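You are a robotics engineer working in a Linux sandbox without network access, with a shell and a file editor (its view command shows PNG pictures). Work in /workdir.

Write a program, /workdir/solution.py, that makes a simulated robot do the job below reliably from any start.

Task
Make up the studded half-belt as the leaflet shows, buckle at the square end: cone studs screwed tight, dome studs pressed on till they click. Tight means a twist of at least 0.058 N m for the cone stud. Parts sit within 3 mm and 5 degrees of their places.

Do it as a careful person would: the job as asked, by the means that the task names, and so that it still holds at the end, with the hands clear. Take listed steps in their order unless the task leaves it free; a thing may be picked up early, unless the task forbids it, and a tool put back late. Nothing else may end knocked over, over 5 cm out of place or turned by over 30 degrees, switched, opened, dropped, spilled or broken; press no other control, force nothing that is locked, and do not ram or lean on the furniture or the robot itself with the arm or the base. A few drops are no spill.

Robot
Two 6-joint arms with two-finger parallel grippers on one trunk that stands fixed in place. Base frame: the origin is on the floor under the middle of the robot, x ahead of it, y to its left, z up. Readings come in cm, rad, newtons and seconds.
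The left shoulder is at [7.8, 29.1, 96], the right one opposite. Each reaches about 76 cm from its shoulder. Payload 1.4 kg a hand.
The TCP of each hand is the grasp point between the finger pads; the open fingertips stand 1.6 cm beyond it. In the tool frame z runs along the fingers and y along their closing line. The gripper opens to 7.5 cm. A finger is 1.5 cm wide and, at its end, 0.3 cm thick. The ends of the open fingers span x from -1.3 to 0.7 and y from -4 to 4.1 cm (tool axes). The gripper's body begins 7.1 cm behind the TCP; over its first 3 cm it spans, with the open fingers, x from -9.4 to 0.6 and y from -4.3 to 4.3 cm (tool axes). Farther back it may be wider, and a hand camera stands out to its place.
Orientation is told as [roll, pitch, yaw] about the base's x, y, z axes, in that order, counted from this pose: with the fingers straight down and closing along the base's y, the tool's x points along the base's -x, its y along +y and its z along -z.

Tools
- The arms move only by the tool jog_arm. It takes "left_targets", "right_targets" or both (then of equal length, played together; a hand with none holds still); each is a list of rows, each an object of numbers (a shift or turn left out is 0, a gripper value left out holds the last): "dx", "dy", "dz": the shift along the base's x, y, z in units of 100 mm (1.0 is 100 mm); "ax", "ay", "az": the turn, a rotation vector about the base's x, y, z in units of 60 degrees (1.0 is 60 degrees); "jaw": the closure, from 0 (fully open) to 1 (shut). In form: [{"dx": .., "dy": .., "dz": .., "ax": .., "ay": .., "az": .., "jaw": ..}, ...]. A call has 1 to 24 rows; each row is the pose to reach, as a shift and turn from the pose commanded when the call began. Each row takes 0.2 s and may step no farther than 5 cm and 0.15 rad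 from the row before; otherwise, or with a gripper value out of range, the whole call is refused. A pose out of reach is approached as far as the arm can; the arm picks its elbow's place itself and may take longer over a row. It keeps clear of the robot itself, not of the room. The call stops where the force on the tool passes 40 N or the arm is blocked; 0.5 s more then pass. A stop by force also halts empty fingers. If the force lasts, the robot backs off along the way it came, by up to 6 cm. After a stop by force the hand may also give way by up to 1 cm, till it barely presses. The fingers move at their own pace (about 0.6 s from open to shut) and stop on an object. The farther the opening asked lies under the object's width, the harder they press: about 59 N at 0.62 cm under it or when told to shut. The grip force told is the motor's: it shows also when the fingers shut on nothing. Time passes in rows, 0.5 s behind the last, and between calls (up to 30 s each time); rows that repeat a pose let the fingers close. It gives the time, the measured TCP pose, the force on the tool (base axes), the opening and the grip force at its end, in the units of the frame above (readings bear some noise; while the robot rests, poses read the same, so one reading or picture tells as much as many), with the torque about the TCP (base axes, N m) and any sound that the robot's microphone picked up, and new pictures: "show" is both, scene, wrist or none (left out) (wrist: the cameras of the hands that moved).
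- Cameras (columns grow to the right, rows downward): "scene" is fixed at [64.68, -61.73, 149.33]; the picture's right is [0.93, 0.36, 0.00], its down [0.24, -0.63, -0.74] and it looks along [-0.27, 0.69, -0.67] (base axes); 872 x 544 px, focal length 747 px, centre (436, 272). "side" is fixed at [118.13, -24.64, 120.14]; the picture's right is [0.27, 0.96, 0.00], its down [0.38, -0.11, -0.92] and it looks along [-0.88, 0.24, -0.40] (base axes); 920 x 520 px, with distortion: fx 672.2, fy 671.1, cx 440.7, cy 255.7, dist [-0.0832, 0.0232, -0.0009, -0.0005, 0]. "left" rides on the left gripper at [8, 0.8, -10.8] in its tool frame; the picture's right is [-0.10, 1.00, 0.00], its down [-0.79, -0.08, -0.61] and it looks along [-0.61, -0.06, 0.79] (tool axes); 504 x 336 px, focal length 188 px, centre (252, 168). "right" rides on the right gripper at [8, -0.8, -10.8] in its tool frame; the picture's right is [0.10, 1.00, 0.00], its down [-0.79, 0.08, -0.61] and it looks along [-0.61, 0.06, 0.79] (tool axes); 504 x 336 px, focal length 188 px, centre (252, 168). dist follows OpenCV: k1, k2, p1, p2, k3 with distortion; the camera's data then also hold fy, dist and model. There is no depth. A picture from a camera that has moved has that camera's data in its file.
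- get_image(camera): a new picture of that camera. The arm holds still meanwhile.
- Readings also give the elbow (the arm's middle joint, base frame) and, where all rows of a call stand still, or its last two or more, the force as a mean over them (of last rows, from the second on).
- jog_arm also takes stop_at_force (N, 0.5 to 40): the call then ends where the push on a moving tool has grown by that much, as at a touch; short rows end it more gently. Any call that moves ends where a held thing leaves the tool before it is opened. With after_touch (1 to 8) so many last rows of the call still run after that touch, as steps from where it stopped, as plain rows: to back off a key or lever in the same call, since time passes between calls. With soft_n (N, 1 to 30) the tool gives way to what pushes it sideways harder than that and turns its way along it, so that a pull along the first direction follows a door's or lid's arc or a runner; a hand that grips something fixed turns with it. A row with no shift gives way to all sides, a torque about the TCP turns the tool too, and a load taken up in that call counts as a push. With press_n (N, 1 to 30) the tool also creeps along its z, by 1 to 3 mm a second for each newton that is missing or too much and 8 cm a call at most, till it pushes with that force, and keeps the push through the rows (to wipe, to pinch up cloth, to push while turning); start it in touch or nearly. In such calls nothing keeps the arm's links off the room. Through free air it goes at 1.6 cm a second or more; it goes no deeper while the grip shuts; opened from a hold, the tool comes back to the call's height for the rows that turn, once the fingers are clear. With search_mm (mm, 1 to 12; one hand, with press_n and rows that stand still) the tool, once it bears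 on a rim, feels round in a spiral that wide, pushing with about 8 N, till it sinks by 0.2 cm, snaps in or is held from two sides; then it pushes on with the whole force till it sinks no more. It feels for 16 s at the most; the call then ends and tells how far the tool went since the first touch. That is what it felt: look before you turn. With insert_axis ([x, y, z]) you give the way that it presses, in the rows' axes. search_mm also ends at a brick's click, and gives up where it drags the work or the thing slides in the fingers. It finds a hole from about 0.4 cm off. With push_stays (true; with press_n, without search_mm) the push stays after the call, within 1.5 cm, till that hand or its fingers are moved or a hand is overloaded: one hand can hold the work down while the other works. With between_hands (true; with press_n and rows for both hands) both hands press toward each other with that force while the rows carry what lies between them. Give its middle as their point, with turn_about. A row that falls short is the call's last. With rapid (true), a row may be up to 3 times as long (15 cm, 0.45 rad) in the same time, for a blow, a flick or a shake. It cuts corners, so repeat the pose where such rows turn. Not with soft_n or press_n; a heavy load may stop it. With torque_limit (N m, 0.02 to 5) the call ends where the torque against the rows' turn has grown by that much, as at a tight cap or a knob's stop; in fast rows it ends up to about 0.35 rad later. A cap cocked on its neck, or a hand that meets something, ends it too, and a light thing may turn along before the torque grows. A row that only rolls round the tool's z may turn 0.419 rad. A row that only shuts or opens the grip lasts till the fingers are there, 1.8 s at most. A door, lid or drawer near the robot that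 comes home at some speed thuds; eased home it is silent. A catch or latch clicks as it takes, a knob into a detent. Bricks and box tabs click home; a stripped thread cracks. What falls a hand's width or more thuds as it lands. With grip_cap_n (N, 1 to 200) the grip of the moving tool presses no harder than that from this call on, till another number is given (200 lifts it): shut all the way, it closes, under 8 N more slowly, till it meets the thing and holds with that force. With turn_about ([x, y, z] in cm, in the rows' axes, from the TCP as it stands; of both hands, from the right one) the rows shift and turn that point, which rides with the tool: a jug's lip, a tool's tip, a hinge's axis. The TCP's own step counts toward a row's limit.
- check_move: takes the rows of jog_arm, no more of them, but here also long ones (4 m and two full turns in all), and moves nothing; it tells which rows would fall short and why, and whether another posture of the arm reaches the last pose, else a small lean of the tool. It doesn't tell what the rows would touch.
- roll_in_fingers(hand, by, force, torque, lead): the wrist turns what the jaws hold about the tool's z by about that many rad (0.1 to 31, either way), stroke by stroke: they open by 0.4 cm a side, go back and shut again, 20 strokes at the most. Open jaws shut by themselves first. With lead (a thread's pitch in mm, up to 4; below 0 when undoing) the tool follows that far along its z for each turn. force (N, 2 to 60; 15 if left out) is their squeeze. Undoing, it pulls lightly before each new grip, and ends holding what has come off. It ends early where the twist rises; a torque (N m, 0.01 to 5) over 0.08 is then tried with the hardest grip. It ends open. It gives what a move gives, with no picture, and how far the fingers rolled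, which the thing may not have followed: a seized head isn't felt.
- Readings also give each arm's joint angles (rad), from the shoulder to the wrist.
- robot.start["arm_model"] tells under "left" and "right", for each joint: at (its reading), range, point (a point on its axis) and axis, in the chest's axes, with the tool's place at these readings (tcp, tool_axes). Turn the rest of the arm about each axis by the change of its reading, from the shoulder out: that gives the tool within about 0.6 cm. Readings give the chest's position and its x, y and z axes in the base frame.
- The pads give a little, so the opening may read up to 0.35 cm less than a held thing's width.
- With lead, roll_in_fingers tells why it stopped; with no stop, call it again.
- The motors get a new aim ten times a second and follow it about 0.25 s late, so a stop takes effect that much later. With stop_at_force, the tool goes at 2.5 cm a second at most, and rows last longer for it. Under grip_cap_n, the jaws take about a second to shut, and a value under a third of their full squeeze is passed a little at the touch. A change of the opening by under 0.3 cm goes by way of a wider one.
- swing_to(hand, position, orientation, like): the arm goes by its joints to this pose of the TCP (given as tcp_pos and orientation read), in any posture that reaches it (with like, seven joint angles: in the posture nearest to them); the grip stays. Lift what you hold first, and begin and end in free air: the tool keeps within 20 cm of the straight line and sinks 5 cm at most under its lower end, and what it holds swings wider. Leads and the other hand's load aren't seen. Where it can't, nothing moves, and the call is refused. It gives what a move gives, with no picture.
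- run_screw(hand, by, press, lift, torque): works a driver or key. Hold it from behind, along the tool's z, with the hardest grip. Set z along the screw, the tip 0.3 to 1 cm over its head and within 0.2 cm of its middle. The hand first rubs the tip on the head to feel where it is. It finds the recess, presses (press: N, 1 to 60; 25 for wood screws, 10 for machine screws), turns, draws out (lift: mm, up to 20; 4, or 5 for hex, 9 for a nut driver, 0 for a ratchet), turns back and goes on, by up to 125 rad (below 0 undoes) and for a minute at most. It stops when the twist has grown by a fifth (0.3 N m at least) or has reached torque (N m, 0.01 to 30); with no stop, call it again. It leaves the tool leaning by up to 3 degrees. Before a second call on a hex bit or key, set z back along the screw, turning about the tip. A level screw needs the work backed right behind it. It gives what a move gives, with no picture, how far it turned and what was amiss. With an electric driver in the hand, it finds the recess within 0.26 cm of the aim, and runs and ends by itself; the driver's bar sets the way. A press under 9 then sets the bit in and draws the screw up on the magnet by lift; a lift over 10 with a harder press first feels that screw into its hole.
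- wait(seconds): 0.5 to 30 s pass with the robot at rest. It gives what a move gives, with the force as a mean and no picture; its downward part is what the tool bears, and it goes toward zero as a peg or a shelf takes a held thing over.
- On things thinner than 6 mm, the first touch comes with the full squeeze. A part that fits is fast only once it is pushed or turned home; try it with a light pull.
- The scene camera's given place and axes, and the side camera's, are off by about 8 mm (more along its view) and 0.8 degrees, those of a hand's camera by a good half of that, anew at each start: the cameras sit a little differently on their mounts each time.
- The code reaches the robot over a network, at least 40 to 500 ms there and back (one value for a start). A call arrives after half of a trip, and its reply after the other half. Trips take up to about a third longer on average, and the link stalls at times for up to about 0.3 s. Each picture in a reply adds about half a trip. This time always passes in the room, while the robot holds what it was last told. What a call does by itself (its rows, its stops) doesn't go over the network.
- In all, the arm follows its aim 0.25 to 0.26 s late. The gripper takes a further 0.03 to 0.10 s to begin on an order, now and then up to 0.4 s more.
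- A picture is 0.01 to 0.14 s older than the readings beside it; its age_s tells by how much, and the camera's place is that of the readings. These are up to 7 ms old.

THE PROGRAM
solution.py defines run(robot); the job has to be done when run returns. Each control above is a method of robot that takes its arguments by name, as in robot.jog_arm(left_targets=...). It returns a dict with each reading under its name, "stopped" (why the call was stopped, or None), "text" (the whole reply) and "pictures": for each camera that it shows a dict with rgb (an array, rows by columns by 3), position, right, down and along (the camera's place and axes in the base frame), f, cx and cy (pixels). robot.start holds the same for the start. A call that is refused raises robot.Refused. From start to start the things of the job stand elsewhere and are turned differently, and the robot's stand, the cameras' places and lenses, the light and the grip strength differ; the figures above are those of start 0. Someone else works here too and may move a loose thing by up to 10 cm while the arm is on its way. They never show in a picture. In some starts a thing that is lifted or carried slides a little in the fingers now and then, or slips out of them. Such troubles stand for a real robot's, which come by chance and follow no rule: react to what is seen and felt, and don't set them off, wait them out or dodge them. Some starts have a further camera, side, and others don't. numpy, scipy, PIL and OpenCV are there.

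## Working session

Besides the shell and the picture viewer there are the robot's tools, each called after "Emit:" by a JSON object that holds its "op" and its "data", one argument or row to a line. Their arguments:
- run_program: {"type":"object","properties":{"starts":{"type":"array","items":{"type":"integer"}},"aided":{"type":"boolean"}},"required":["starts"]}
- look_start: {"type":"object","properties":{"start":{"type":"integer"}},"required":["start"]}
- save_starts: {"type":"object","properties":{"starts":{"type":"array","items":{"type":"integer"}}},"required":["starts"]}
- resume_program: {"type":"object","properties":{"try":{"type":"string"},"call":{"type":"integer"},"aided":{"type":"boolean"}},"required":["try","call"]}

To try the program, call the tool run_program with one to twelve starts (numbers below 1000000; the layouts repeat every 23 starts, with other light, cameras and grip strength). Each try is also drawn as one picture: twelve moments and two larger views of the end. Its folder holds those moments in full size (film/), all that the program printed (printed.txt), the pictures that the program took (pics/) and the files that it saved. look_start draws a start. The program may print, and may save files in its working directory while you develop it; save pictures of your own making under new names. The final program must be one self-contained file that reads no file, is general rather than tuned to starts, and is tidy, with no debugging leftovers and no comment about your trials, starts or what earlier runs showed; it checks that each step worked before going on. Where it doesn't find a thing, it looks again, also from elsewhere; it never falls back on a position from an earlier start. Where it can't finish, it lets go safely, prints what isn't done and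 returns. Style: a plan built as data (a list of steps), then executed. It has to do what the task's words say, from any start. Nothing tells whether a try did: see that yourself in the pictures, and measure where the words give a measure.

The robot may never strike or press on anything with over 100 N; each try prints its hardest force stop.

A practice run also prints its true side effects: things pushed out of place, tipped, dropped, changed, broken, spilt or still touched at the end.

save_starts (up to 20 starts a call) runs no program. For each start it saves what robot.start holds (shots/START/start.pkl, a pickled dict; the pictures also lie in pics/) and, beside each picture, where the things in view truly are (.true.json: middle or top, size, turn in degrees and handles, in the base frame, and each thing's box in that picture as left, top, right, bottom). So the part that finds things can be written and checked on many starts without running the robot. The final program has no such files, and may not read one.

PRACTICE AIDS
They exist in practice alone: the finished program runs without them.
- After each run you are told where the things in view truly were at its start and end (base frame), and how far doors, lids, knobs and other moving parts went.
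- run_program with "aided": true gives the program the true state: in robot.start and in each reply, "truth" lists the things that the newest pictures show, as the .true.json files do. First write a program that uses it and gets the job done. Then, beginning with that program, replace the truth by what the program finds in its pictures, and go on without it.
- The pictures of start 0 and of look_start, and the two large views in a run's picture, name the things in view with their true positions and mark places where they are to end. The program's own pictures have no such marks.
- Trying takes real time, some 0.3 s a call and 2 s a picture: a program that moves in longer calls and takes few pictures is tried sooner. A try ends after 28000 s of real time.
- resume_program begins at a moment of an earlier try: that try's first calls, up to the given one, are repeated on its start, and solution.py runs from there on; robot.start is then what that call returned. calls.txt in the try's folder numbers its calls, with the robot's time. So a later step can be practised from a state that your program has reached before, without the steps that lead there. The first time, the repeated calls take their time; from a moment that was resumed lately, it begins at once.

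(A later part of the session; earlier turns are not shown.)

```bash
cd /workdir && cat dev/exp_base.py dev/dbg.py dev/fing.py dev/t7.py dev/mont.py
```

```text
import pickle, os, sys, time
np.set_printoptions(precision=3, suppress=True, linewidth=200)
D2R = np.pi / 180
class X:
    def __init__(s, robot):
        s.robot = robot; s.last = robot.start; s.log = [('start', {}, robot.start, None)]
        s.cmd = {h: read_pose(robot.start, h) for h in ('left', 'right')}
    def call(s, name, tag=None, **kw):
        r = getattr(s.robot, name)(**kw)
        s.log.append((name, kw, r, tag))
        if 'left_tcp_pos' in r: s.last = r
        return r
    def rows(s, hand, poses, jaw=None):
        p0, R0 = s.cmd[hand]; out = []
        for p, R in poses:
            d = (p - p0) / 10; a = rvec(R @ R0.T) / (np.pi / 3)
            row = dict(dx=d[0], dy=d[1], dz=d[2], ax=a[0], ay=a[1], az=a[2])
            if jaw is not None: row['jaw'] = jaw
            out.append({k: float(v) for k, v in row.items()})
        return out
    def go(s, hand, p, R=None, jaw=None, step=3.0, hold=0, **kw):
        p0, R0 = s.cmd[hand]; p = np.asarray(p, float)
        if R is None: R = R0
        v = rvec(R @ R0.T)
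        n = int(max(np.linalg.norm(p - p0) / step, np.linalg.norm(v) / 0.12)) + 1
        poses = [(p0 + (p - p0) * (i + 1) / n, rotv(v * (i + 1) / n) @ R0) for i in range(n)] + [(p, R)] * hold
        for i in range(0, len(poses), 24):
            r = s.call('jog_arm', **{hand + '_targets': s.rows(hand, poses[i:i + 24], jaw)}, **kw)
            s.cmd[hand] = poses[i:i + 24][-1]
            if r['stopped']:
                print('STOPPED', r['stopped']); s.cmd[hand] = read_pose(r, hand); break
        return r
    def err(s, hand, p, R):
        pm, Rm = read_pose(s.last, hand)
        return pm - p, rvec(Rm @ R.T) / D2R
    def save(s):
        pickle.dump(s.log, open('log.pkl', 'wb'))
def run(robot):
    x = X(robot)
    try:
        main(x)
    finally:
        x.save()
_out = None
def say(*a):
    global _out
    if _out is None: _out = open('out.txt', 'w')
    print(*a, file=_out, flush=True)
def extra(r):
    return ' | '.join(l for l in r['text'].split('\n') if not l.startswith(('left_','right_','chest','t:','left joints','right joints','pictures')))
from vis import *
import pickle, json, glob
from mont import mont
np.set_printoptions(precision=3, suppress=True, linewidth=200)
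D2R=np.pi/180
OFF={'buckle tab':-1.8,'ring tab':-1.25,'backing strap':-0.5}
REST={'buckle tab':'tab rest','ring tab':'tab rest','filler strip':'filler rest','face strap':'face rest'}
def from_truth(T):
    out=[]
    for t in sorted(T,key=lambda t:t['name']!='backing strap'):
        n=t['name']
        if 'yaw' not in t or n=='strap rest': continue
        R=rz(t['yaw']*D2R); p=np.array(t['centre'])-R[:,0]*OFF.get(n,0); p[2]=t['foot_top_z'][0]
        if n=='backing strap': n='belt'; p[2]=74; out.append(Thing('mat',p,R))
        out.append(Thing(n,p,R))
        if n in REST: out.append(Thing(REST[n],[p[0],p[1],74],R))
    return out
def draw(view,e,sc=2,crop=None,gamma=1):
    im=np.ascontiguousarray((255*(view.rgb[...,::-1]/255)**gamma).astype(np.uint8))
    x0,y0,x1,y1=crop or (0,0,*view.size)
    im=cv2.resize(im[y0:y1,x0:x1],None,fx=sc,fy=sc,interpolation=cv2.INTER_CUBIC)
    if e is not None:
      for uv,w,m in zip(view.project(e.point),e.weight,getattr(e,'miss',e.weight*0)):
        c=(255,0,0) if w<0.2 else (0,255,0) if abs(m)<0.5 else (0,0,255)
        q=((uv-[x0,y0]+.5)*sc-.5)
        cv2.circle(im,tuple(int(round(k)) for k in q),1 if sc>2 else 0,c,-1)
    return im
from dbg import *
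import vis
log=pickle.load(open('../runs/006_start0/log.pkl','rb'))
log4=pickle.load(open('../runs/004_start0/log.pkl','rb'))
log5=pickle.load(open('../runs/005_start0/log.pkl','rb'))
def mount(h):
    p=np.array([8,.8 if h=='left' else -.8,-10.8]); a=np.array([0,0,-.4])-p; a/=np.linalg.norm(a); r=np.cross(a,[0,0,1.]); r/=np.linalg.norm(r); return p,np.c_[r,np.cross(a,r),a]
starts=[pickle.load(open(f'../shots/{i}/start.pkl','rb')) for i in range(23)]
for h in ('left','right'):
    M=[]
    for r in starts:
        p,R=read_pose(r,h); v=View(r['pictures'][h]); M.append(np.c_[(v.p-p)@R,R.T@v.R])
    #print(np.mean(M,0).T.ravel(),mount(h)[1].T.ravel())
def tv(r,h):
    v=View(r['pictures'][h]); v.p,v.R=mount(h); v.w=r[h+'_grip_width']; return v

P=np.array([.6,.6,.18,.5,-.2,.85,-1.3,1.75,-3.8,-.1,-1.8,-3.8])
def finger(P,s):
    xf=lambda z:P[0]+(P[1]-P[0])*(1.6-z)/5.4
    V=np.array([[xf(P[8]),P[7],P[8]],[xf(P[6]),P[5],P[6]],[xf(P[4]),P[3],P[4]],[P[0],P[2],1.6],[P[0],0,1.6],[P[9],0,1.6],[P[10],0.03,-1],[P[11],0.1,-3.8]])*[1,s,1]
    sh=Shape().box(0,0,0,0,0,GREY)
    for a,b,n in zip(V,V[1:],(20,8,14,3,6,18,20)):
        t=(np.arange(n)+1)/(n+1); sh.lines.append((a+t[:,None]*(b-a),np.tile((b-a)/np.linalg.norm(b-a),(n,1))*-s,CREASE,0))
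    return sh
groups=[[tv(r,h)] for r in starts[1:] for h in ('left','right')]
groups.append([tv(r,'left') for n,k,r,t in log[2:8]]+[tv(r,'left') for n,k,r,t in log4 if 'left' in r.get('pictures',{})])
groups.append([tv(r,'right') for n,k,r,t in log[-6:]+log5 if 'right' in r.get('pictures',{})])
nom=[(g[0].p.copy(),g[0].R.copy()) for g in groups]; X=np.zeros((len(groups),6)); sig=np.r_[[.35]*3,[.006]*3]
def fingers(P,v):
    out=[]
    for s in (-1,1):
        t=Thing('belt',[0,s*v.w/2,0],np.eye(3)); t.shape=finger(P,s)
        if s*(s*v.w/2-v.p[1])<1.0: t.shape.lines=t.shape.lines[:4]
        out.append(t)
    return out
for it,(reach,wd) in enumerate([(12,5),(8,3),(5,2),(3,1),(2,.5),(2,.5),(2,.4),(2,.4)]):
    H=np.diag(np.where(np.isin(np.arange(12),(4,6,8)),1e9,10.));b=np.zeros(12);back=[];ms=[]
    for gi,g in enumerate(groups):
        A=np.diag(1/sig**2);B=np.zeros((6,12));c=-X[gi]/sig**2
        for v in g:
            v.p,v.R=nom[gi][0]+X[gi,:3],rotv(X[gi,3:])@nom[gi][1]
            T=fingers(P,v); e=Edges(v,T,T,reach,False); e.miss=((e.found-e.uv)*e.normal).sum(1); v.e=e
            gr=slopes(v,e.point,e.normal); C=-np.c_[gr,np.cross(e.point-v.p,gr)]
            allp=lambda P:np.vstack([t.at(features(v,t)[0]) for t in fingers(P,v)])
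            a0=allp(P); idx=np.linalg.norm(e.point[:,None]-a0,axis=2).argmin(1)
            J=np.array([((allp(P+1e-4*d)-a0)[idx]*gr).sum(1)*1e4 for d in np.eye(12)]).T
            w=e.weight/(1+(e.miss/wd)**2)**2/(2*wd)**2; ms.append(e.miss[e.weight>.5])
            A+=C.T@(C*w[:,None]);B+=C.T@(J*w[:,None]);c+=C.T@(w*e.miss);H+=J.T@(J*w[:,None]);b+=J.T@(w*e.miss)
        A=np.linalg.inv(A);H-=B.T@A@B;b-=B.T@A@c;back.append((A,B,c))
    d=np.linalg.solve(H,b);P+=d
    for gi,(A,B,c) in enumerate(back): X[gi]+=A@(c-B@d)
print(P,np.median(abs(np.concatenate(ms))));print(X.mean(0),X.std(0)); print(X[-2:], np.sqrt(np.diag(back[0][0])),np.sqrt(np.diag(back[-1][0])))
print((X[:,:3]@mount('left')[1]).std(0),abs(X).max(0))
pickle.dump({h:(groups[i][0].p,groups[i][0].R) for h,i in (('left',-2),('right',-1))},open('../tmp/mount0.pkl','wb'))
mont([draw(v,v.e,2,(120,120,400,240),.5) for v in groups[-2][:6:2]+groups[-1][:6:2]+[g[0] for g in groups[:6]]],3,'../tmp/m.png')
from dbg import *
def all_truth(i):
    th={}
    for f in glob.glob(f'/workdir/shots/{i}/pics/*.true.json'):
        for t in json.load(open(f))['things']: th[(t['name'],tuple(t['centre']))]=t
    return list(th.values())
def colours(v):
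    s=np.log(cv2.GaussianBlur(v.rgb,(0,0),.7)+6); return np.dstack([s[...,0]-s[...,1],s[...,1]-s[...,2],s[...,1]])
G=np.stack(np.meshgrid(np.arange(10,95,.25),np.arange(-55,55,.25),indexing='ij'),-1)
ims=[];stats={}
for i in range(23):
    v=View(pickle.load(open(f'../shots/{i}/start.pkl','rb'))['pictures']['scene']); C=colours(v)
    o=sample(C,v.project(np.dstack([G,G[...,0]*0+74.6])))[::2,::2,0]
    best=(-1,)
    K=np.stack(np.meshgrid(np.arange(-18,18.1,.5),np.arange(-18,18.1,.5),indexing='ij'),-1)
    for a in np.radians(np.arange(-135,45,3)):
        L=abs(K@rz(a)[:2,:2]); t=np.where((L[...,0]<17)&(L[...,1]<7.5),np.where(L[...,1]<2,.42,np.where(L[...,1]<5,0,-.34)),0).astype('f')
        m=cv2.matchTemplate(o,t,cv2.TM_CCOEFF); k=np.unravel_index(m.argmax(),m.shape)
        if m[k]>best[0]: best=(m[k],a,G[2*k[0]+72,2*k[1]+72])
    mat=Thing('mat',[*best[2],74],rz(best[1])); belt=Thing('belt',mat.p,mat.R); T=[mat,belt]
    fr=[Free(v,[.8,.8,2],.6,v.R),Free(mat,[3,3,0],[0,0,5]),Free(belt,[3,3,0],[0,0,5])]
    e=fit(v,T,T,fr,ROUGH[:1]*2+ROUGH+FINE)
    oth=[t for t in from_truth(all_truth(i)) if t.kind not in('mat','belt')]
    v2=View(pickle.load(open(f'../shots/{i}/start.pkl','rb'))['pictures']['scene']); v2.p,v2.R=v.p.copy(),v.R.copy()
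    turn_search(v2,[Thing('mat',mat.p-[0,0,0],mat.R)]+oth,2*D2R)
    e2=fit(v2,oth,oth,[Free(v2,[.8,.8,2],.6,v.R)],ROUGH[:1]+ROUGH+FINE)
    p0=mat.p.copy();y0=mat.yaw
    e3=fit(v2,T+oth,T+oth,[Free(mat,[3,3,0],[0,0,5]),Free(belt,[3,3,0],[0,0,5])],ROUGH[:1]*3+ROUGH+FINE)
    print(i,(abs(e.miss)<.5).mean().round(2),(abs(e2.miss)<.5).mean().round(2),mat.p[:2],round(mat.yaw/D2R,1),'err',(p0-mat.p)[:2],round((y0-mat.yaw)/D2R,1),mat.local(belt.p)[:2])
    pickle.dump((T+oth,v2.p,v2.R),open(f'../tmp/world{i}.pkl','wb'))
    o=sample(v2.rgb,v2.project(mat.at(np.stack(np.meshgrid(np.arange(-35,35,.25),np.arange(26,-28,-.25),[0]),-1)[:,:,0])))
    ims.append(o[...,::-1].astype('uint8'))
    bench=np.median(sample(C,v2.project(mat.at([[x,y,0] for x in range(-20,20) for y in (-6.5,6.5,-15)]))),0); stats.setdefault('bench',[]).append(bench)
    pts={'mat':[0,3.5,.4],'belt':[-14,0,.8],'buckle tab':[0,0,.6],'ring tab':[0,0,.6],'filler strip':[1.7,0,.6],'face strap':[1.7,0,.35],'rosette washer':[0,0,.3],'cone stud':[0,0,.8],'dome stud':[0,0,.6],'washer rest':[0,0,1.15]}
    for t in T+oth:
        if t.kind in pts: stats.setdefault(t.kind,[]).append(sample(C,v2.project(t.at(pts[t.kind]+np.array([[x,y,0] for x in (-.4,0,.4) for y in (-.4,0,.4)])*(2 if 'ros' in t.kind else 1)))).mean(0)-bench)
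for k,s in stats.items(): print(k,np.mean(s,0),np.std(s,0),np.min(s,0),np.max(s,0))
mont(ims,6,'../tmp/m.png',range(23))
import sys,cv2,numpy as np
def mont(ims,cols,out,labels=None):
    h=max(i.shape[0] for i in ims);w=max(i.shape[1] for i in ims)
    rows=(len(ims)+cols-1)//cols
    M=np.zeros((rows*h,cols*w,3),np.uint8)
    for k,i in enumerate(ims):
        y,x=k//cols*h,k%cols*w
        M[y:y+i.shape[0],x:x+i.shape[1]]=i
        if labels: cv2.putText(M,str(labels[k]),(x+3,y+13),0,0.45,(0,255,255),1)
    cv2.imwrite(out,M)
if __name__=='__main__':
    # mont.py cols scale x0,y0,x1,y1|- files
    cols=int(sys.argv[1]);sc=float(sys.argv[2]);crop=sys.argv[3]
    ims=[]
    for f in sys.argv[4:]:
        i=cv2.imread(f)
        if crop!='-':
            a=list(map(int,crop.split(',')));i=i[a[1]:a[3],a[0]:a[2]]
        ims.append(cv2.resize(i,None,fx=sc,fy=sc,interpolation=cv2.INTER_CUBIC if sc>1 else cv2.INTER_AREA))
    mont(ims,cols,'/workdir/tmp/m.png',[f.split('/')[-1][:-4] for f in sys.argv[4:]])
```

View /workdir/start0/pics/000_scene.png

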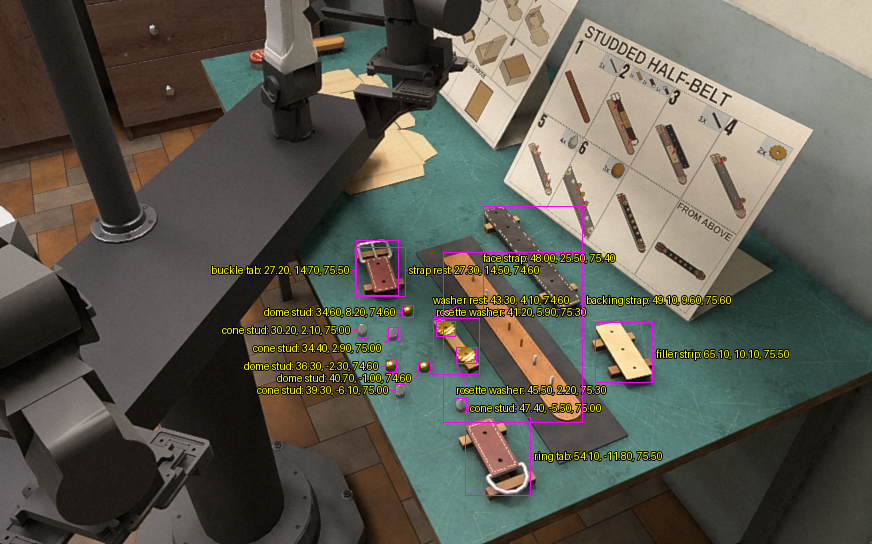

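```bash
cd /workdir && cat dev/bundle.py dev/t3.py dev/e3.py; cat runs/006_start0/out.txt | head -60; python -c "
import json
print(json.dumps(json.load(open('shots/0/pics/000_scene.true.json')))[:2500])"
```

```text
from dbg import *
import vis,sys
from scipy.spatial import cKDTree
P=dict(m0=-21.5,m1=21.5,mh=5.0,mz=0.4,b0=-17.8,b1=16.8,bh=2.0,bz=0.75,br=0.3,s0=-17.45,s1=16.45,sh=1.65,
 p1=3.4,p2=7.0,p3=11.2,t1=2.3,t2=2.5,t3=2.8,r1=.15,r2=.2,c1=.08,c2=.08,
 a0=-3.6,a1=4.1,ah=1.8,az=.6,ar=.3,as0=-3.25,as1=3.75,ash=1.45,ahole=.28,
 f0=4.9,fh=1.8,fz=.6,fr=.3,fhole=.23,g0=12.6,gh=2.0,gz=.35,gr=.8,gs0=12.25,gsh=1.65,gh1=.23,gh2=.28,
 wr=1.24,wz=.3,wh=.26,cr=.7,cz=.7,ct=.08,ch=2.0,dr=.8,dz=.6,dh=1.2,rl=5.,rh=.8,rz=1.2)
P={k:v+1.3e-3*np.random.rand() for k,v in P.items()}
def mk(P):
    globals().update({'_'+k:v for k,v in P.items()})
    PO=(-_p3,-_p2,-_p1,0,_p1,_p2,_p3)
    belt = Shape().plate(_m0,_m1,_mh,0,_mz,0,0,GREY,0.5).plate(_b0,_b1,_bh,_mz,_bz,_br,_bh,TAN).stitch(_s0,_s1,_sh,_bz,0,_sh,DARK_LINE)
    for x,top,r,c in zip(PO,(_t3,_t2,_t1,_t1,_t1,_t2,_t3),(_r2,_r2,_r1,_r1,_r1,_r2,_r2),(_c2,_c2,_c1,_c1,_c1,_c2,_c2)):
        belt.turned(x,[(r,_bz),(r,top-c),(r-c,top)],None)
    S=dict(SHAPES); S['belt']=belt
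    for name, reach in (("buckle tab", 7.7), ("ring tab", 6.6)):
        S[name]=Shape().plate(_a0,_a1,_ah,0,_az,_ar,_ar,WINE).stitch(_as0,_as1,_ash,_az,0,0,LIGHT_LINE).holes((-(_p3-_p2)/2,(_p3-_p2)/2),_ahole,_az).box(-reach,-3.75,2.6,0,.55,None)
    S['filler strip']=Shape().plate(-_f0,_f0,_fh,0,_fz,_fr,_fr,CREAM).holes(PO[2:5],_fhole,_fz)
    S['face strap']=Shape().plate(-_g0,_g0,_gh,0,_gz,_gr,_gr,GREY).stitch(-_gs0,_gs0,_gsh,_gz,.45,.45,LIGHT_LINE).holes(PO[2:5],_gh1,_gz).holes(PO[:2]+PO[5:],_gh2,_gz)
    S['rosette washer']=Shape().turned(0,[(_wr,0),(_wr,_wz)],BRASS).holes((0,),_wh,_wz)
    S['cone stud']=Shape().turned(0,[(_cr,0),(_cr,_cz),(_ct,_ch)],GREY)
    S['dome stud']=Shape().turned(0,[(_dr,0)]+[(_dr*np.cos(a),_dz+(_dh-_dz)*np.sin(a)) for a in np.linspace(0,1.5,6)],BRASS)
    S['washer rest']=Shape().plate(-_rl,_rl,_rh,0,_rz,0,0,WOOD)
    return S
own={'m':'belt','b':'belt','s':'belt','t':'belt','r1':'belt','r2':'belt','c1':'belt','c2':'belt','a':'tab','f':'filler strip','g':'face strap','w':'rosette','c':'cone','d':'dome','r':'washer rest','p':''}
things,views=pickle.load(open('../tmp/views.pkl','rb'))
moved=[t for t in things if t.kind=='dome stud' and t.p[0]>40]
meas=[t for t in things if (t.shape.plates or t.shape.rounds) and t not in moved]
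keys=list(P)
for it in range(5):
    S=mk(P); SD=[mk({**P,k:P[k]+1e-4}) for k in keys]
    for t in things: t.shape=S[t.kind]
    n=len(keys)+3*len(meas); H=np.eye(n)*100; b=np.zeros(n); back=[]; stat=[]
    H[len(keys):len(keys)+3,len(keys):len(keys)+3]+=1e12*np.eye(3)
    for h,r,v in views:
        e=fit(v,things,meas,[Free(v,1,2)],FINE[:2] if it<2 else FINE[1:])
        g=slopes(v,e.point,e.normal); J=np.zeros((len(g),n))
        for i,t in enumerate(meas):
            m=e.owner==things.index(t)
            if not m.any(): continue
            J[m,len(keys)+3*i:len(keys)+3*i+3]=np.c_[g[m,:2],np.cross(e.point[m]-t.p,g[m])[:,2]*(0 if t.shape.rounds else 1)]
            F=features(v,t); idx=cKDTree(F[0]).query(e.local[m])[1]
            for j,k in enumerate(keys):
                if own.get(k,own[k[0]]) not in t.kind: continue
                t.shape=SD[j][t.kind]; F2=features(v,t); t.shape=S[t.kind]
                if len(F2[0])==len(F[0]):
                    d=(F2[0]-F[0])[idx]/1e-4
                    if abs(d).max()<30: J[m,j]=((d@t.R.T)*g[m]).sum(1)
        C=-np.c_[g,np.cross(e.point-v.p,g)]
        w=e.weight/(1+(e.miss/(1.5 if it<2 else .6))**2)**2
        A=np.linalg.inv(C.T@(C*w[:,None])); B=C.T@(J*w[:,None]); c=C.T@(w*e.miss)
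        H+=J.T@(J*w[:,None])-B.T@A@B; b+=J.T@(w*e.miss)-B.T@A@c; back.append((A,B,c)); stat.append(e)
    for co,val in [({'b1':1,'b0':-1},34.6),({'g0':2},25.2)]:
        a=np.zeros(n)
        for k,c in co.items(): a[keys.index(k)]=c
        H+=1e5*np.outer(a,a); b+=1e5*a*(val-sum(P[k]*c for k,c in co.items()))
    d=np.linalg.solve(H,b)
    for j,k in enumerate(keys): P[k]+=d[j]
    for i,t in enumerate(meas):
        q=d[len(keys)+3*i:][:3]; t.p[:2]+=q[:2]; t.R=rz(q[2])@t.R
    for (h,r,v),(A,B,c) in zip(views,back):
        q=A@(c-B@d); v.p=v.p+q[:3]; v.R=rotv(q[3:])@v.R
    ms=np.concatenate([e.miss[e.weight>.5] for e in stat]); print(it,np.median(abs(ms)),(abs(ms)<.5).mean())
print({k:round(float(v),3) for k,v in P.items()})
for t in meas:
    i=things.index(t); s=''
    for k in range(5):
        ms=np.concatenate([e.miss[(e.weight>.5)&(e.owner==i)&(e.kind==k)] for e in stat])
        if len(ms): s+=f' k{k}: {np.median(ms):.2f}±{1.48*np.median(abs(ms-np.median(ms))):.2f}'
    print(t.kind,t.p,round(t.yaw/D2R,2),s)
pickle.dump((things,views),open('../tmp/views2.pkl','wb'))
L=[(28,(130,0,250,80)),(47,(130,0,250,80)),(4,(30,40,210,160)),(13,(140,0,260,80)),(10,(90,20,210,100)),(8,(185,40,335,140))]
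mont([cv2.resize(draw(views[i][2],stat[i],4,c),(480,320)) for i,c in L],3,'../tmp/m.png')
exec(open('t2.py').read().split("for h in ('left','right'):")[0])
for t in things: t.shape=SHAPES[t.kind]
meas=[t for t in things if not (t.kind=='dome stud' and t.p[0]>40)]
covs={}
for h,r,v in views:
    f=Free(v,1,2); fit(v,things,meas,[f],FINE); covs[id(v)]=f.cov
for h in ('left','right'):
  for mode in ('JBc',):
    A=[];y=[];W=[]
    for hh,r,v in views:
        if hh!=h: continue
        _,v0,J,q,tau,*_=design(h,r,''); p,R=read_pose(r,h); pf,Rf,pts,ax=fk(h,q)
        about=lambda c:np.block([[np.eye(3),-skew(v0.p-c)],[np.zeros((3,3)),np.eye(3)]])
        Jt=np.vstack([np.cross(ax,p-pts).T,ax.T]); Pm=np.diag([1,1,1,0,0,0])
        cols=[J*0.04,np.kron(np.eye(2),R)*np.r_[[.5]*3,[.01]*3],about(pts[0])*[2,2,2,.03,.03,.03]]
        if 'c' in mode: cols.append(J*tau*np.array([.003,.003,.003,.02,.02,.02]))
        if 'T' in mode: cols.append(about(p)@np.kron(np.eye(2),R)*np.r_[[.3]*3,[.05]*3])
        if 'P' in mode: cols.append(Pm@Jt*0.04); cols.append(Pm@about(pts[0]+v0.p-p)*[0,0,0,.03,.03,.03]);cols.append(Pm@Jt*tau*np.array([.003,.003,.003,.02,.02,.02]))
        if 'g' in mode: cols.append(J*(q-[.4,.8,1.3,.8,1.57,0])*0.01)
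        if 's' in mode: cols.append(J*np.tanh(tau/0.1)*0.005)
        if 'L' in mode: cols.append(np.vstack([np.array([pts[2]-pts[1],pts[3]-pts[2],(pts[4]-pts[3])*3,ax[1]*25,np.cross(ax[0],ax[1])*25,ax[4]*25]).T*.02,np.zeros((3,6))]))
        if 'A' in mode:
            dirs=[np.cross(ax[0],ax[1]),(pts[2]-pts[1])/26,np.cross(ax[1],pts[2]-pts[1])/26,(pts[3]-pts[2])/25,np.cross(ax[1],pts[3]-pts[2])/25,(pts[4]-pts[3])/7]
            cols.append(np.array([about(pts[k])@np.r_[0,0,0,d]*.02 for d,k in zip(dirs,(1,2,2,3,3,4))]).T)
        if 'f' in mode:
            tf=(Jt*np.r_[[.01]*3,[1]*3][:,None]).T@np.r_[r[h+'_wrist_force'],r[h+'_torque']]
            cols.append(J*tf*np.array([.003,.003,.003,.03,.03,.03]))
        A.append(np.hstack(cols)); y.append(np.r_[v.p-v0.p,rvec(v.R@v0.R.T)])
        W.append(np.linalg.inv(np.linalg.cholesky(4*covs[id(v)]+np.diag(np.r_[[.03]*3,[.001]*3]**2))))
    A=np.array(A);y=np.array(y);W=np.array(W)
    Aw=(W@A).reshape(-1,A.shape[2]);yw=(W@y[...,None]).ravel();H=Aw.T@Aw+np.eye(A.shape[2]);x=np.linalg.solve(H,Aw.T@yw)
    res=y-A@x
    print(h,mode,res[:,:3].std(0),res[:,3:].std(0)/D2R,'nll',round(((yw-Aw@x)**2).sum()+x@x+np.linalg.slogdet(H)[1]))
    V=[(r,v) for hh,r,v in views if hh==h]; Q=np.array([r[h+'_joint angles'] for r,v in V])[:,[0,1,3,4,5,6]]; [print((np.kron(np.eye(2),rz(q[0]*(1 if h=='left' else -1)))@a*[1,1,1,57,57,57]).round(2),np.sign(d),round(float((abs(fit(v,things,meas,[Free(v,1,2)],FINE[2:]).miss)<.4).mean()),2)) for a,d,q,(r,v) in list(zip(res,np.diff(Q,axis=0,prepend=Q[:1]),Q,V))[-16:]]
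def main(x):
    c=np.array([49.45,9.25,74.]); B=rz(-45*D2R)
    at=lambda *a:c+B@np.array(a,float)
    def rep(h,tag,r):
        say(tag,len(x.log)-1,(read_pose(r,h)[0]-c)@B,r[h+'_wrist_force'],r[h+'_grip_width'],r[h+'_grasp_force'],extra(r))
    h='left'
    x.go(h,[27,30,86],tool_axes(0,-10*D2R))
    for j in (0,.25,.5,.7,.85,1):
        x.go(h,[27,30,79],jaw=j,hold=2,show='wrist')
    x.go(h,[27,30,86])
    for pit,s in [(-20,-14),(0,-10),(20,-2),(35,0),(45,2),(52,2),(58,2),(64,2)]:
        R=tool_axes(-45*D2R,pit*D2R)
        x.go(h,at(s,3.5,8),R)
        r=x.go(h,at(s,3.5,6 if pit>50 else 3.5),R); rep(h,'above',r)
        r=x.go(h,at(s,3.5,0),R,step=0.3,stop_at_force=6,show='both'); rep(h,f'touch {pit}',r)
        r=x.go(h,x.cmd[h][0],hold=2); rep(h,'hold',r)
        x.go(h,at(s,3.5,8),R)
    # side view of the left fingers
    x.go(h,at(0,-5,7),tool_axes(-45*D2R,25*D2R),jaw=0.3)
    x.go('right',at(15,-25,20),tool_axes(45*D2R,20*D2R))
    x.go('right',at(7,-17,14),tool_axes(60*D2R,35*D2R),show='both')
    x.call('get_image',camera='left')
    x.go('right',at(15,-35,20),tool_axes(45*D2R,0))
    # is the backing strap loose?
    R=tool_axes(-45*D2R,0)
    x.go(h,at(-14,0,7),R,jaw=0.15)
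    r=x.go(h,at(-14,0,0),R,step=0.3,stop_at_force=6); rep(h,'touch',r)
    r=x.go(h,x.cmd[h][0],jaw=1,hold=6,grip_cap_n=25,show='wrist'); rep(h,'grip',r)
    p=x.cmd[h][0]
    for k in (3,6,9,12):
        r=x.go(h,p+B@[0,-k*.1,0],hold=2,show='wrist' if k==12 else 'none'); rep(h,f'side {k}',r)
    x.go(h,p); x.go(h,p,jaw=0.15,hold=2)
    x.go(h,at(-14,0,7),R,jaw=1)
    # is a rest loose?
    p=np.array([43.3,4.1,75.9]); R=tool_axes(-41*D2R,15*D2R); n=rz(-41*D2R)[:,1]
    x.go(h,p-2.2*n+[0,0,5],R)
    r=x.go(h,p-2.2*n,R,show='wrist'); rep(h,'rest',r)
    for k in (1.2,.8,.4,0):
        r=x.go(h,p-k*n,R,show='wrist' if k==0 else 'none'); rep(h,'rest',r)
    x.go(h,p-2*n,R); r=x.go(h,p-2*n+[0,0,6],R,show='wrist')
    h='right'
    x.go(h,at(24,-10,15),tool_axes(30*D2R,25*D2R))
    for j in (0,.25,.5,.7,.85,1):
        x.go(h,at(24,-10,3.5),tool_axes(45*D2R,30*D2R),jaw=j,hold=2,show='wrist')
above 10 [-13.796   3.486   3.7  ] [-0.5, 0.0, 1.7] 0.0 45.4 
touch -20 11 [-13.951   3.429   2.53 ] [-3.6, 0.9, 2.1] 0.0 44.9 stopped in row 7 (left hand): the force on the tool changed by as much as was asked; the commanded pose now lies on the row's line, as far along as the tool got
hold 12 [-13.937   3.444   2.52 ] [-4.1, 1.3, 1.4] 0.0 45.1 
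above 15 [-10.175   3.571   3.56 ] [-0.1, -0.6, 1.9] 0.0 45.5 
touch 0 16 [-10.133   3.585   1.98 ] [-0.2, -0.4, 1.2] 0.0 45.4 stopped in row 8 (left hand): the force on the tool changed by as much as was asked; the commanded pose now lies on the row's line, as far along as the tool got
hold 17 [-10.14    3.606   1.98 ] [2.7, -1.4, 2.2] 0.0 45.3 
above 20 [-2.079  3.564  3.62 ] [0.7, 0.7, 2.2] 0.0 45.7 
touch 20 21 [-1.959  3.528  1.87 ] [-5.0, 0.9, 1.3] 0.0 45.4 stopped in row 9 (left hand): the force on the tool changed by as much as was asked; the commanded pose now lies on the row's line, as far along as the tool got
hold 22 [-1.945  3.528  1.87 ] [-3.3, 0.5, 0.4] 0.0 45.0 
above 25 [0.007 3.599 3.42 ] [0.6, 0.5, 1.0] 0.0 45.2 
touch 35 26 [-0.014  3.479  1.64 ] [-0.9, -0.1, 2.1] 0.0 45.4 stopped in row 9 (left hand): the force on the tool changed by as much as was asked; the commanded pose now lies on the row's line, as far along as the tool got
hold 27 [0.042 3.521 1.65 ] [-3.7, 0.6, 1.7] 0.0 45.2 
above 30 [2.036 3.536 3.52 ] [-2.3, -0.8, 3.2] 0.0 45.6 
touch 45 31 [2.065 3.465 1.45 ] [-3.1, 1.2, 1.4] 0.0 45.3 stopped in row 9 (left hand): the force on the tool changed by as much as was asked; the commanded pose now lies on the row's line, as far along as the tool got
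hold 32 [2.206 3.507 1.53 ] [-2.8, 0.3, 1.5] 0.0 45.0 
above 35 [1.973 3.514 6.1  ] [0.3, -0.4, 3.1] 0.0 45.3 
touch 52 36 [1.98  3.479 1.25 ] [-1.3, 0.2, -0.6] 0.0 45.3 stopped in row 19 (left hand): the force on the tool changed by as much as was asked; the commanded pose now lies on the row's line, as far along as the tool got
hold 37 [1.923 3.521 1.25 ] [0.8, -0.8, 1.3] 0.0 45.6 
above 40 [1.945 3.585 5.9  ] [0.3, 0.4, 2.3] 0.0 45.5 
touch 58 41 [1.923 3.507 2.21 ] [2.2, -1.4, 2.6] 0.0 45.2 stopped in row 15 (left hand): the force on the tool changed by as much as was asked; the commanded pose now lies on the row's line, as far along as the tool got
hold 42 [1.923 3.536 2.2  ] [-2.3, 0.5, 3.5] 0.0 45.3 
above 45 [2.036 3.493 5.92 ] [-1.3, 0.1, 2.1] 0.0 45.8 
touch 64 46 [2.015 3.613 3.8  ] [-2.9, 0.4, 7.5] 0.0 45.2 stopped in row 9 (left hand): the force on the tool changed by as much as was asked; the commanded pose now lies on the row's line, as far along as the tool got
hold 47 [2.015 3.613 3.81 ] [-3.1, 0.7, 7.4] 0.0 45.3 
touch 55 [-13.873  -0.184   2.03 ] [1.6, -0.3, 1.0] 6.4 0.0 stopped in row 20 (left hand): the force on the tool changed by as much as was asked; the commanded pose now lies on the row's line, as far along as the tool got
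grip 56 [-13.895  -0.148   2.04 ] [-0.9, 0.0, 0.9] 3.96 21.7 
side 3 57 [-13.852  -0.276   2.04 ] [3.7, 0.5, 1.3] 3.96 21.8 
side 6 58 [-13.866  -0.375   2.03 ] [4.6, -1.3, 3.4] 3.96 21.9 
side 9 59 [-13.838  -0.601   2.07 ] [4.0, -0.9, 0.8] 3.96 21.7 
side 12 60 [-13.831  -0.806   2.09 ] [4.8, 0.8, 2.2] 3.96 21.5 
rest 65 [ -0.672 -10.204   1.94 ] [-0.4, -0.1, 1.3] 0.0 0.1 
rest 66 [-0.686 -9.129  1.82 ] [-3.3, 1.2, 0.4] 0.0 0.0 
rest 67 [-0.693 -8.754  1.82 ] [0.3, -2.0, 0.1] 0.0 0.1 
rest 68 [-0.728 -8.379  1.83 ] [-3.3, 1.7, 0.3] 0.0 0.0 
rest 69 [-0.714 -7.927  1.86 ] [-3.5, 2.4, 0.7] 0.0 0.0 
{"time_s": 0.0, "things": [{"name": "buckle tab", "centre": [27.2, 14.7, 75.5], "size": [11.8, 5.1, 0.6], "yaw": -55.0, "tilt": 0, "foot_top_z": [75.2, 75.8], "box": [356, 240, 398, 295]}, {"name": "ring tab", "centre": [54.1, -11.8, 75.5], "size": [10.7, 5.2, 0.6], "yaw": 133.0, "tilt": 0, "foot_top_z": [75.2, 75.8], "box": [465, 417, 530, 495]}, {"name": "filler strip", "centre": [65.1, 10.1, 75.5], "size": [9.8, 3.6, 0.6], "yaw": -54.0, "tilt": 0, "foot_top_z": [75.2, 75.8], "box": [595, 322, 652, 382]}, {"name": "face strap", "centre": [48.0, 25.5, 75.4], "size": [25.2, 4.0, 0.4], "yaw": -46.0, "tilt": 0, "foot_top_z": [75.2, 75.5], "box": [483, 206, 582, 309]}, {"name": "rosette washer", "centre": [41.2, 5.9, 75.3], "size": [2.6, 2.6, 0.3], "yaw": -41.0, "tilt": 0, "foot_top_z": [75.2, 75.5], "box": [436, 321, 455, 336]}, {"name": "rosette washer", "centre": [45.5, 2.2, 75.3], "size": [2.6, 2.6, 0.3], "yaw": -41.0, "tilt": 0, "foot_top_z": [75.2, 75.5], "box": [456, 347, 476, 363]}, {"name": "cone stud", "centre": [34.4, 2.9, 75.0], "size": [1.4, 1.4, 2.0], "yaw": 23.0, "tilt": 0, "foot_top_z": [74.0, 76.0], "box": [388, 327, 398, 341]}, {"name": "cone stud", "centre": [30.2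, 2.1, 75.0], "size": [1.4, 1.4, 2.0], "yaw": -144.0, "tilt": 0, "foot_top_z": [74.0, 76.0], "box": [357, 323, 367, 338]}, {"name": "cone stud", "centre": [47.4, -5.5, 75.0], "size": [1.4, 1.4, 2.0], "yaw": -79.0, "tilt": 0, "foot_top_z": [74.0, 76.0], "box": [455, 398, 466, 413]}, {"name": "cone stud", "centre": [39.3, -6.1, 75.0], "size": [1.4, 1.4, 2.0], "yaw": 105.0, "tilt": 0, "foot_top_z": [74.0, 76.0], "box": [395, 384, 405, 399]}, {"name": "dome stud", "centre": [34.6, 8.2, 74.6], "size": [1.6, 1.6, 1.2], "yaw": 74.0, "tilt": 0, "foot_top_z": [74.0, 75.2], "box": [402, 305, 413, 317]}, {"name": "dome stud", "centre": [36.3, -2.3, 74.6], "size": [1.6, 1.6, 1.2], "yaw": 8.0, "tilt": 0, "foot_top_z": [74.0, 75.2], "box": [385, 359, 396, 372]}, {"name": "dome stud", "centre": [40.7, -1.0, 74.6], "size": [1.6, 1.6, 1.2], "yaw": -172.0, "tilt": 0, "foot_top_z": [74.0, 75.2], "box": [418, 361, 430, 373]}, {"name": "strap rest", "centre": [27.3, 14.5, 74.6], "size": [8.7, 6.0, 1.2], "yaw": -55.0, "tilt": 0, "foot_top_z": [74.0, 75.2], "box": [355, 247, 405, 296]}, {"name": "washer rest", "centre": [43.3, 4.1, 74.6], "size": [10.0, 1.6, 1.2], "yaw": -41.0, "tilt": 0, "foot_top_z": [74.0, 75.2], "box": [433, 318, 479, 374]}, {"name": "backing strap", "centre": [49.1, 9.6, 75.6], "siz
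```

View /workdir/tmp/m.png

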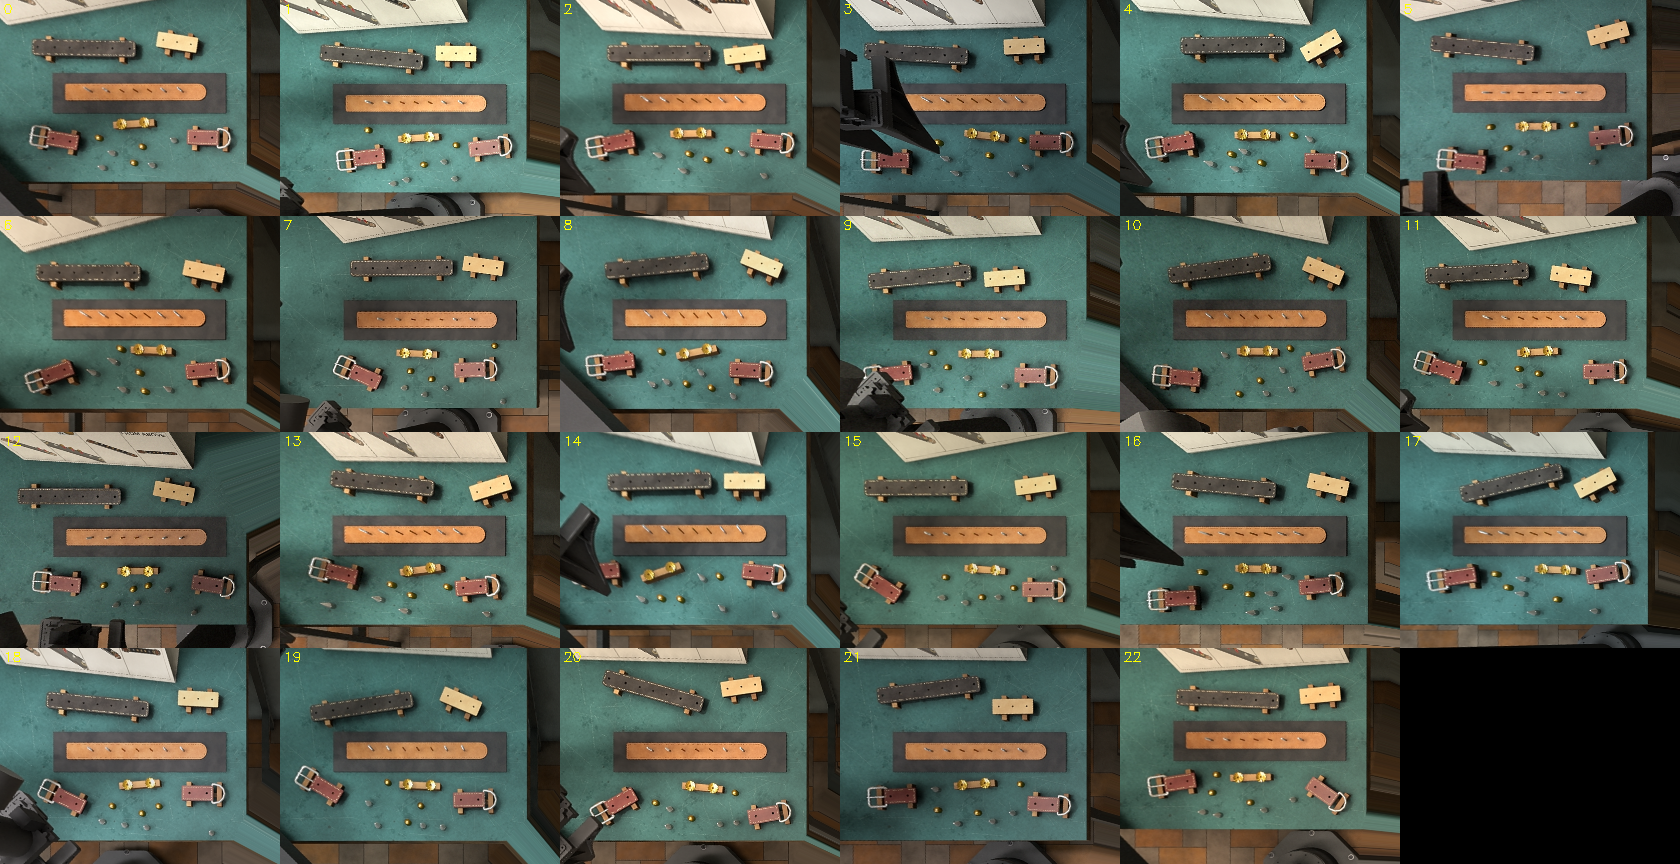

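```bash
cd /workdir && ls runs/005_start0/pics | head -70 | tr '\n' ' '; ls runs/006_start0/pics | tr '\n' ' '; cat dev/t2.py; cd dev; python mont.py 3 1 - $(ls ../runs/005_start0/pics/*left.png | sed -n '3p;8p;14p;20p;26p;30p')
```

```text
000_left.json 000_left.png 000_right.json 000_right.png 000_scene.json 000_scene.png 000_side.json 000_side.png 002_left.json 002_left.png 004_left.json 004_left.png 007_left.json 007_left.png 010_left.json 010_left.png 012_left.json 012_left.png 015_left.json 015_left.png 017_left.json 017_left.png 020_left.json 020_left.png 022_left.json 022_left.png 025_left.json 025_left.png 027_left.json 027_left.png 030_left.json 030_left.png 032_left.json 032_left.png 035_left.json 035_left.png 037_left.json 037_left.png 040_left.json 040_left.png 043_left.json 043_left.png 045_left.json 045_left.png 047_left.json 047_left.png 050_left.json 050_left.png 052_left.json 052_left.png 055_left.json 055_left.png 057_left.json 057_left.png 060_left.json 060_left.png 062_left.json 062_left.png 065_left.json 065_left.png 067_left.json 067_left.png 070_left.json 070_left.png 072_left.json 072_left.png 075_left.json 075_left.png 077_left.json 077_left.png 000_left.json 000_left.png 000_right.json 000_right.png 000_scene.json 000_scene.png 000_side.json 000_side.png 002_left.json 002_left.png 003_left.json 003_left.png 005_left.json 005_left.png 006_left.json 006_left.png 007_left.json 007_left.png 008_left.json 008_left.png 013_left.json 013_left.png 013_scene.json 013_scene.png 018_left.json 018_left.png 018_scene.json 018_scene.png 024_left.json 024_left.png 024_scene.json 024_scene.png 030_left.json 030_left.png 030_scene.json 030_scene.png 035_left.json 035_left.png 035_scene.json 035_scene.png 040_left.json 040_left.png 040_scene.json 040_scene.png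 045_left.json 045_left.png 045_scene.json 045_scene.png 050_left.json 050_left.png 050_scene.json 050_scene.png 056_right.json 056_right.png 056_scene.json 056_scene.png 057_left.json 057_left.png 062_left.json 062_left.png 067_left.json 067_left.png 073_left.json 073_left.png 078_left.json 078_left.png 080_left.json 080_left.png 083_right.json 083_right.png 084_right.json 084_right.png 085_right.json 085_right.png 086_right.json 086_right.png 088_right.json 088_right.png 089_right.json 089_right.png from dbg import *
things,views=pickle.load(open('../tmp/views2.pkl','rb'))
def skew(v): return np.array([[0,-v[2],v[1]],[v[2],0,-v[0]],[-v[1],v[0],0]])
def design(h,r,mode):
    p,R=read_pose(r,h); q=np.array(r[h+'_joint angles'])[[0,1,3,4,5,6]]
    pf,Rf,pts,ax=fk(h,q); v0=View(r['pictures'][h])
    J=np.vstack([np.cross(ax,v0.p-pts).T,ax.T])
    coms=[(pts[1]+pts[2])/2,(pts[2]+pts[3])/2,(pts[3]+pts[4])/2+ax[4]*2*(1 if h=='left' else -1),pts[4]+Rf[:,2]*3.5,pts[4]+Rf[:,2]*8]; ms=[1.5,1.0,0.47,0.4,0.6]
    tau=np.array([sum(m*np.cross(c-pts[j],[0,0,-0.0981])@ax[j] for c,m in list(zip(coms,ms))[max(j-1,0):]) for j in range(6)])
    cols=[J*0.03,np.kron(np.eye(2),R)*np.r_[[.5]*3,[.01]*3]]
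    cols.append(np.eye(6)*[3,3,3,0,0,0])
    if 'c' in mode: cols.append(J*tau*0.01)
    if 'g' in mode: cols.append(J*(q-[.4,.8,1.3,.8,1.57,0])*0.01)
    if 'b' in mode: cols.append(np.block([[np.eye(3)*.3,-skew(v0.p-pts[0])*.01],[np.zeros((3,3)),np.eye(3)*.01]]))
    if 's' in mode: cols.append(J*np.tanh(tau/0.1)*0.005)
    if 'f' in mode:
        W=np.r_[r[h+'_wrist_force'],r[h+'_torque']]; Jt=np.vstack([np.cross(ax,p-pts).T/100,ax.T]); tf=Jt.T@W
        cols.append(J*tf*np.array([.003,.003,.003,.03,.03,.03]))
    return np.hstack(cols),v0,J,q,tau,pf-p,(v0.p-p)@R,rvec(R.T@v0.R)
for h in ('left','right'):
  for mode in ('','c','cb','cs','cg','cf','csf'):
    A=[];y=[];D=[]
    for hh,r,v in views:
        if hh!=h: continue
        d=design(h,r,mode); v0=d[1]; D.append(d)
        A.append(d[0]); y.append(np.r_[v.p-v0.p,rvec(v.R@v0.R.T)])
    A=np.array(A);y=np.array(y);w=1/np.r_[[.04]*3,[.002]*3]
    Aw=(A*w[:,None]).reshape(-1,A.shape[2]);x=np.linalg.solve(Aw.T@Aw+np.eye(A.shape[2]),Aw.T@(y*w).ravel())
    res=y-A@x
    print(h,mode,res[:,:3].std(0),res[:,3:].std(0)/D2R)
  print(x.reshape(-1,6))
  print(np.mean([d[6] for d in D],0),np.std([d[6] for d in D],0),np.mean([d[7] for d in D],0),np.std([d[5] for d in D],0))
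```

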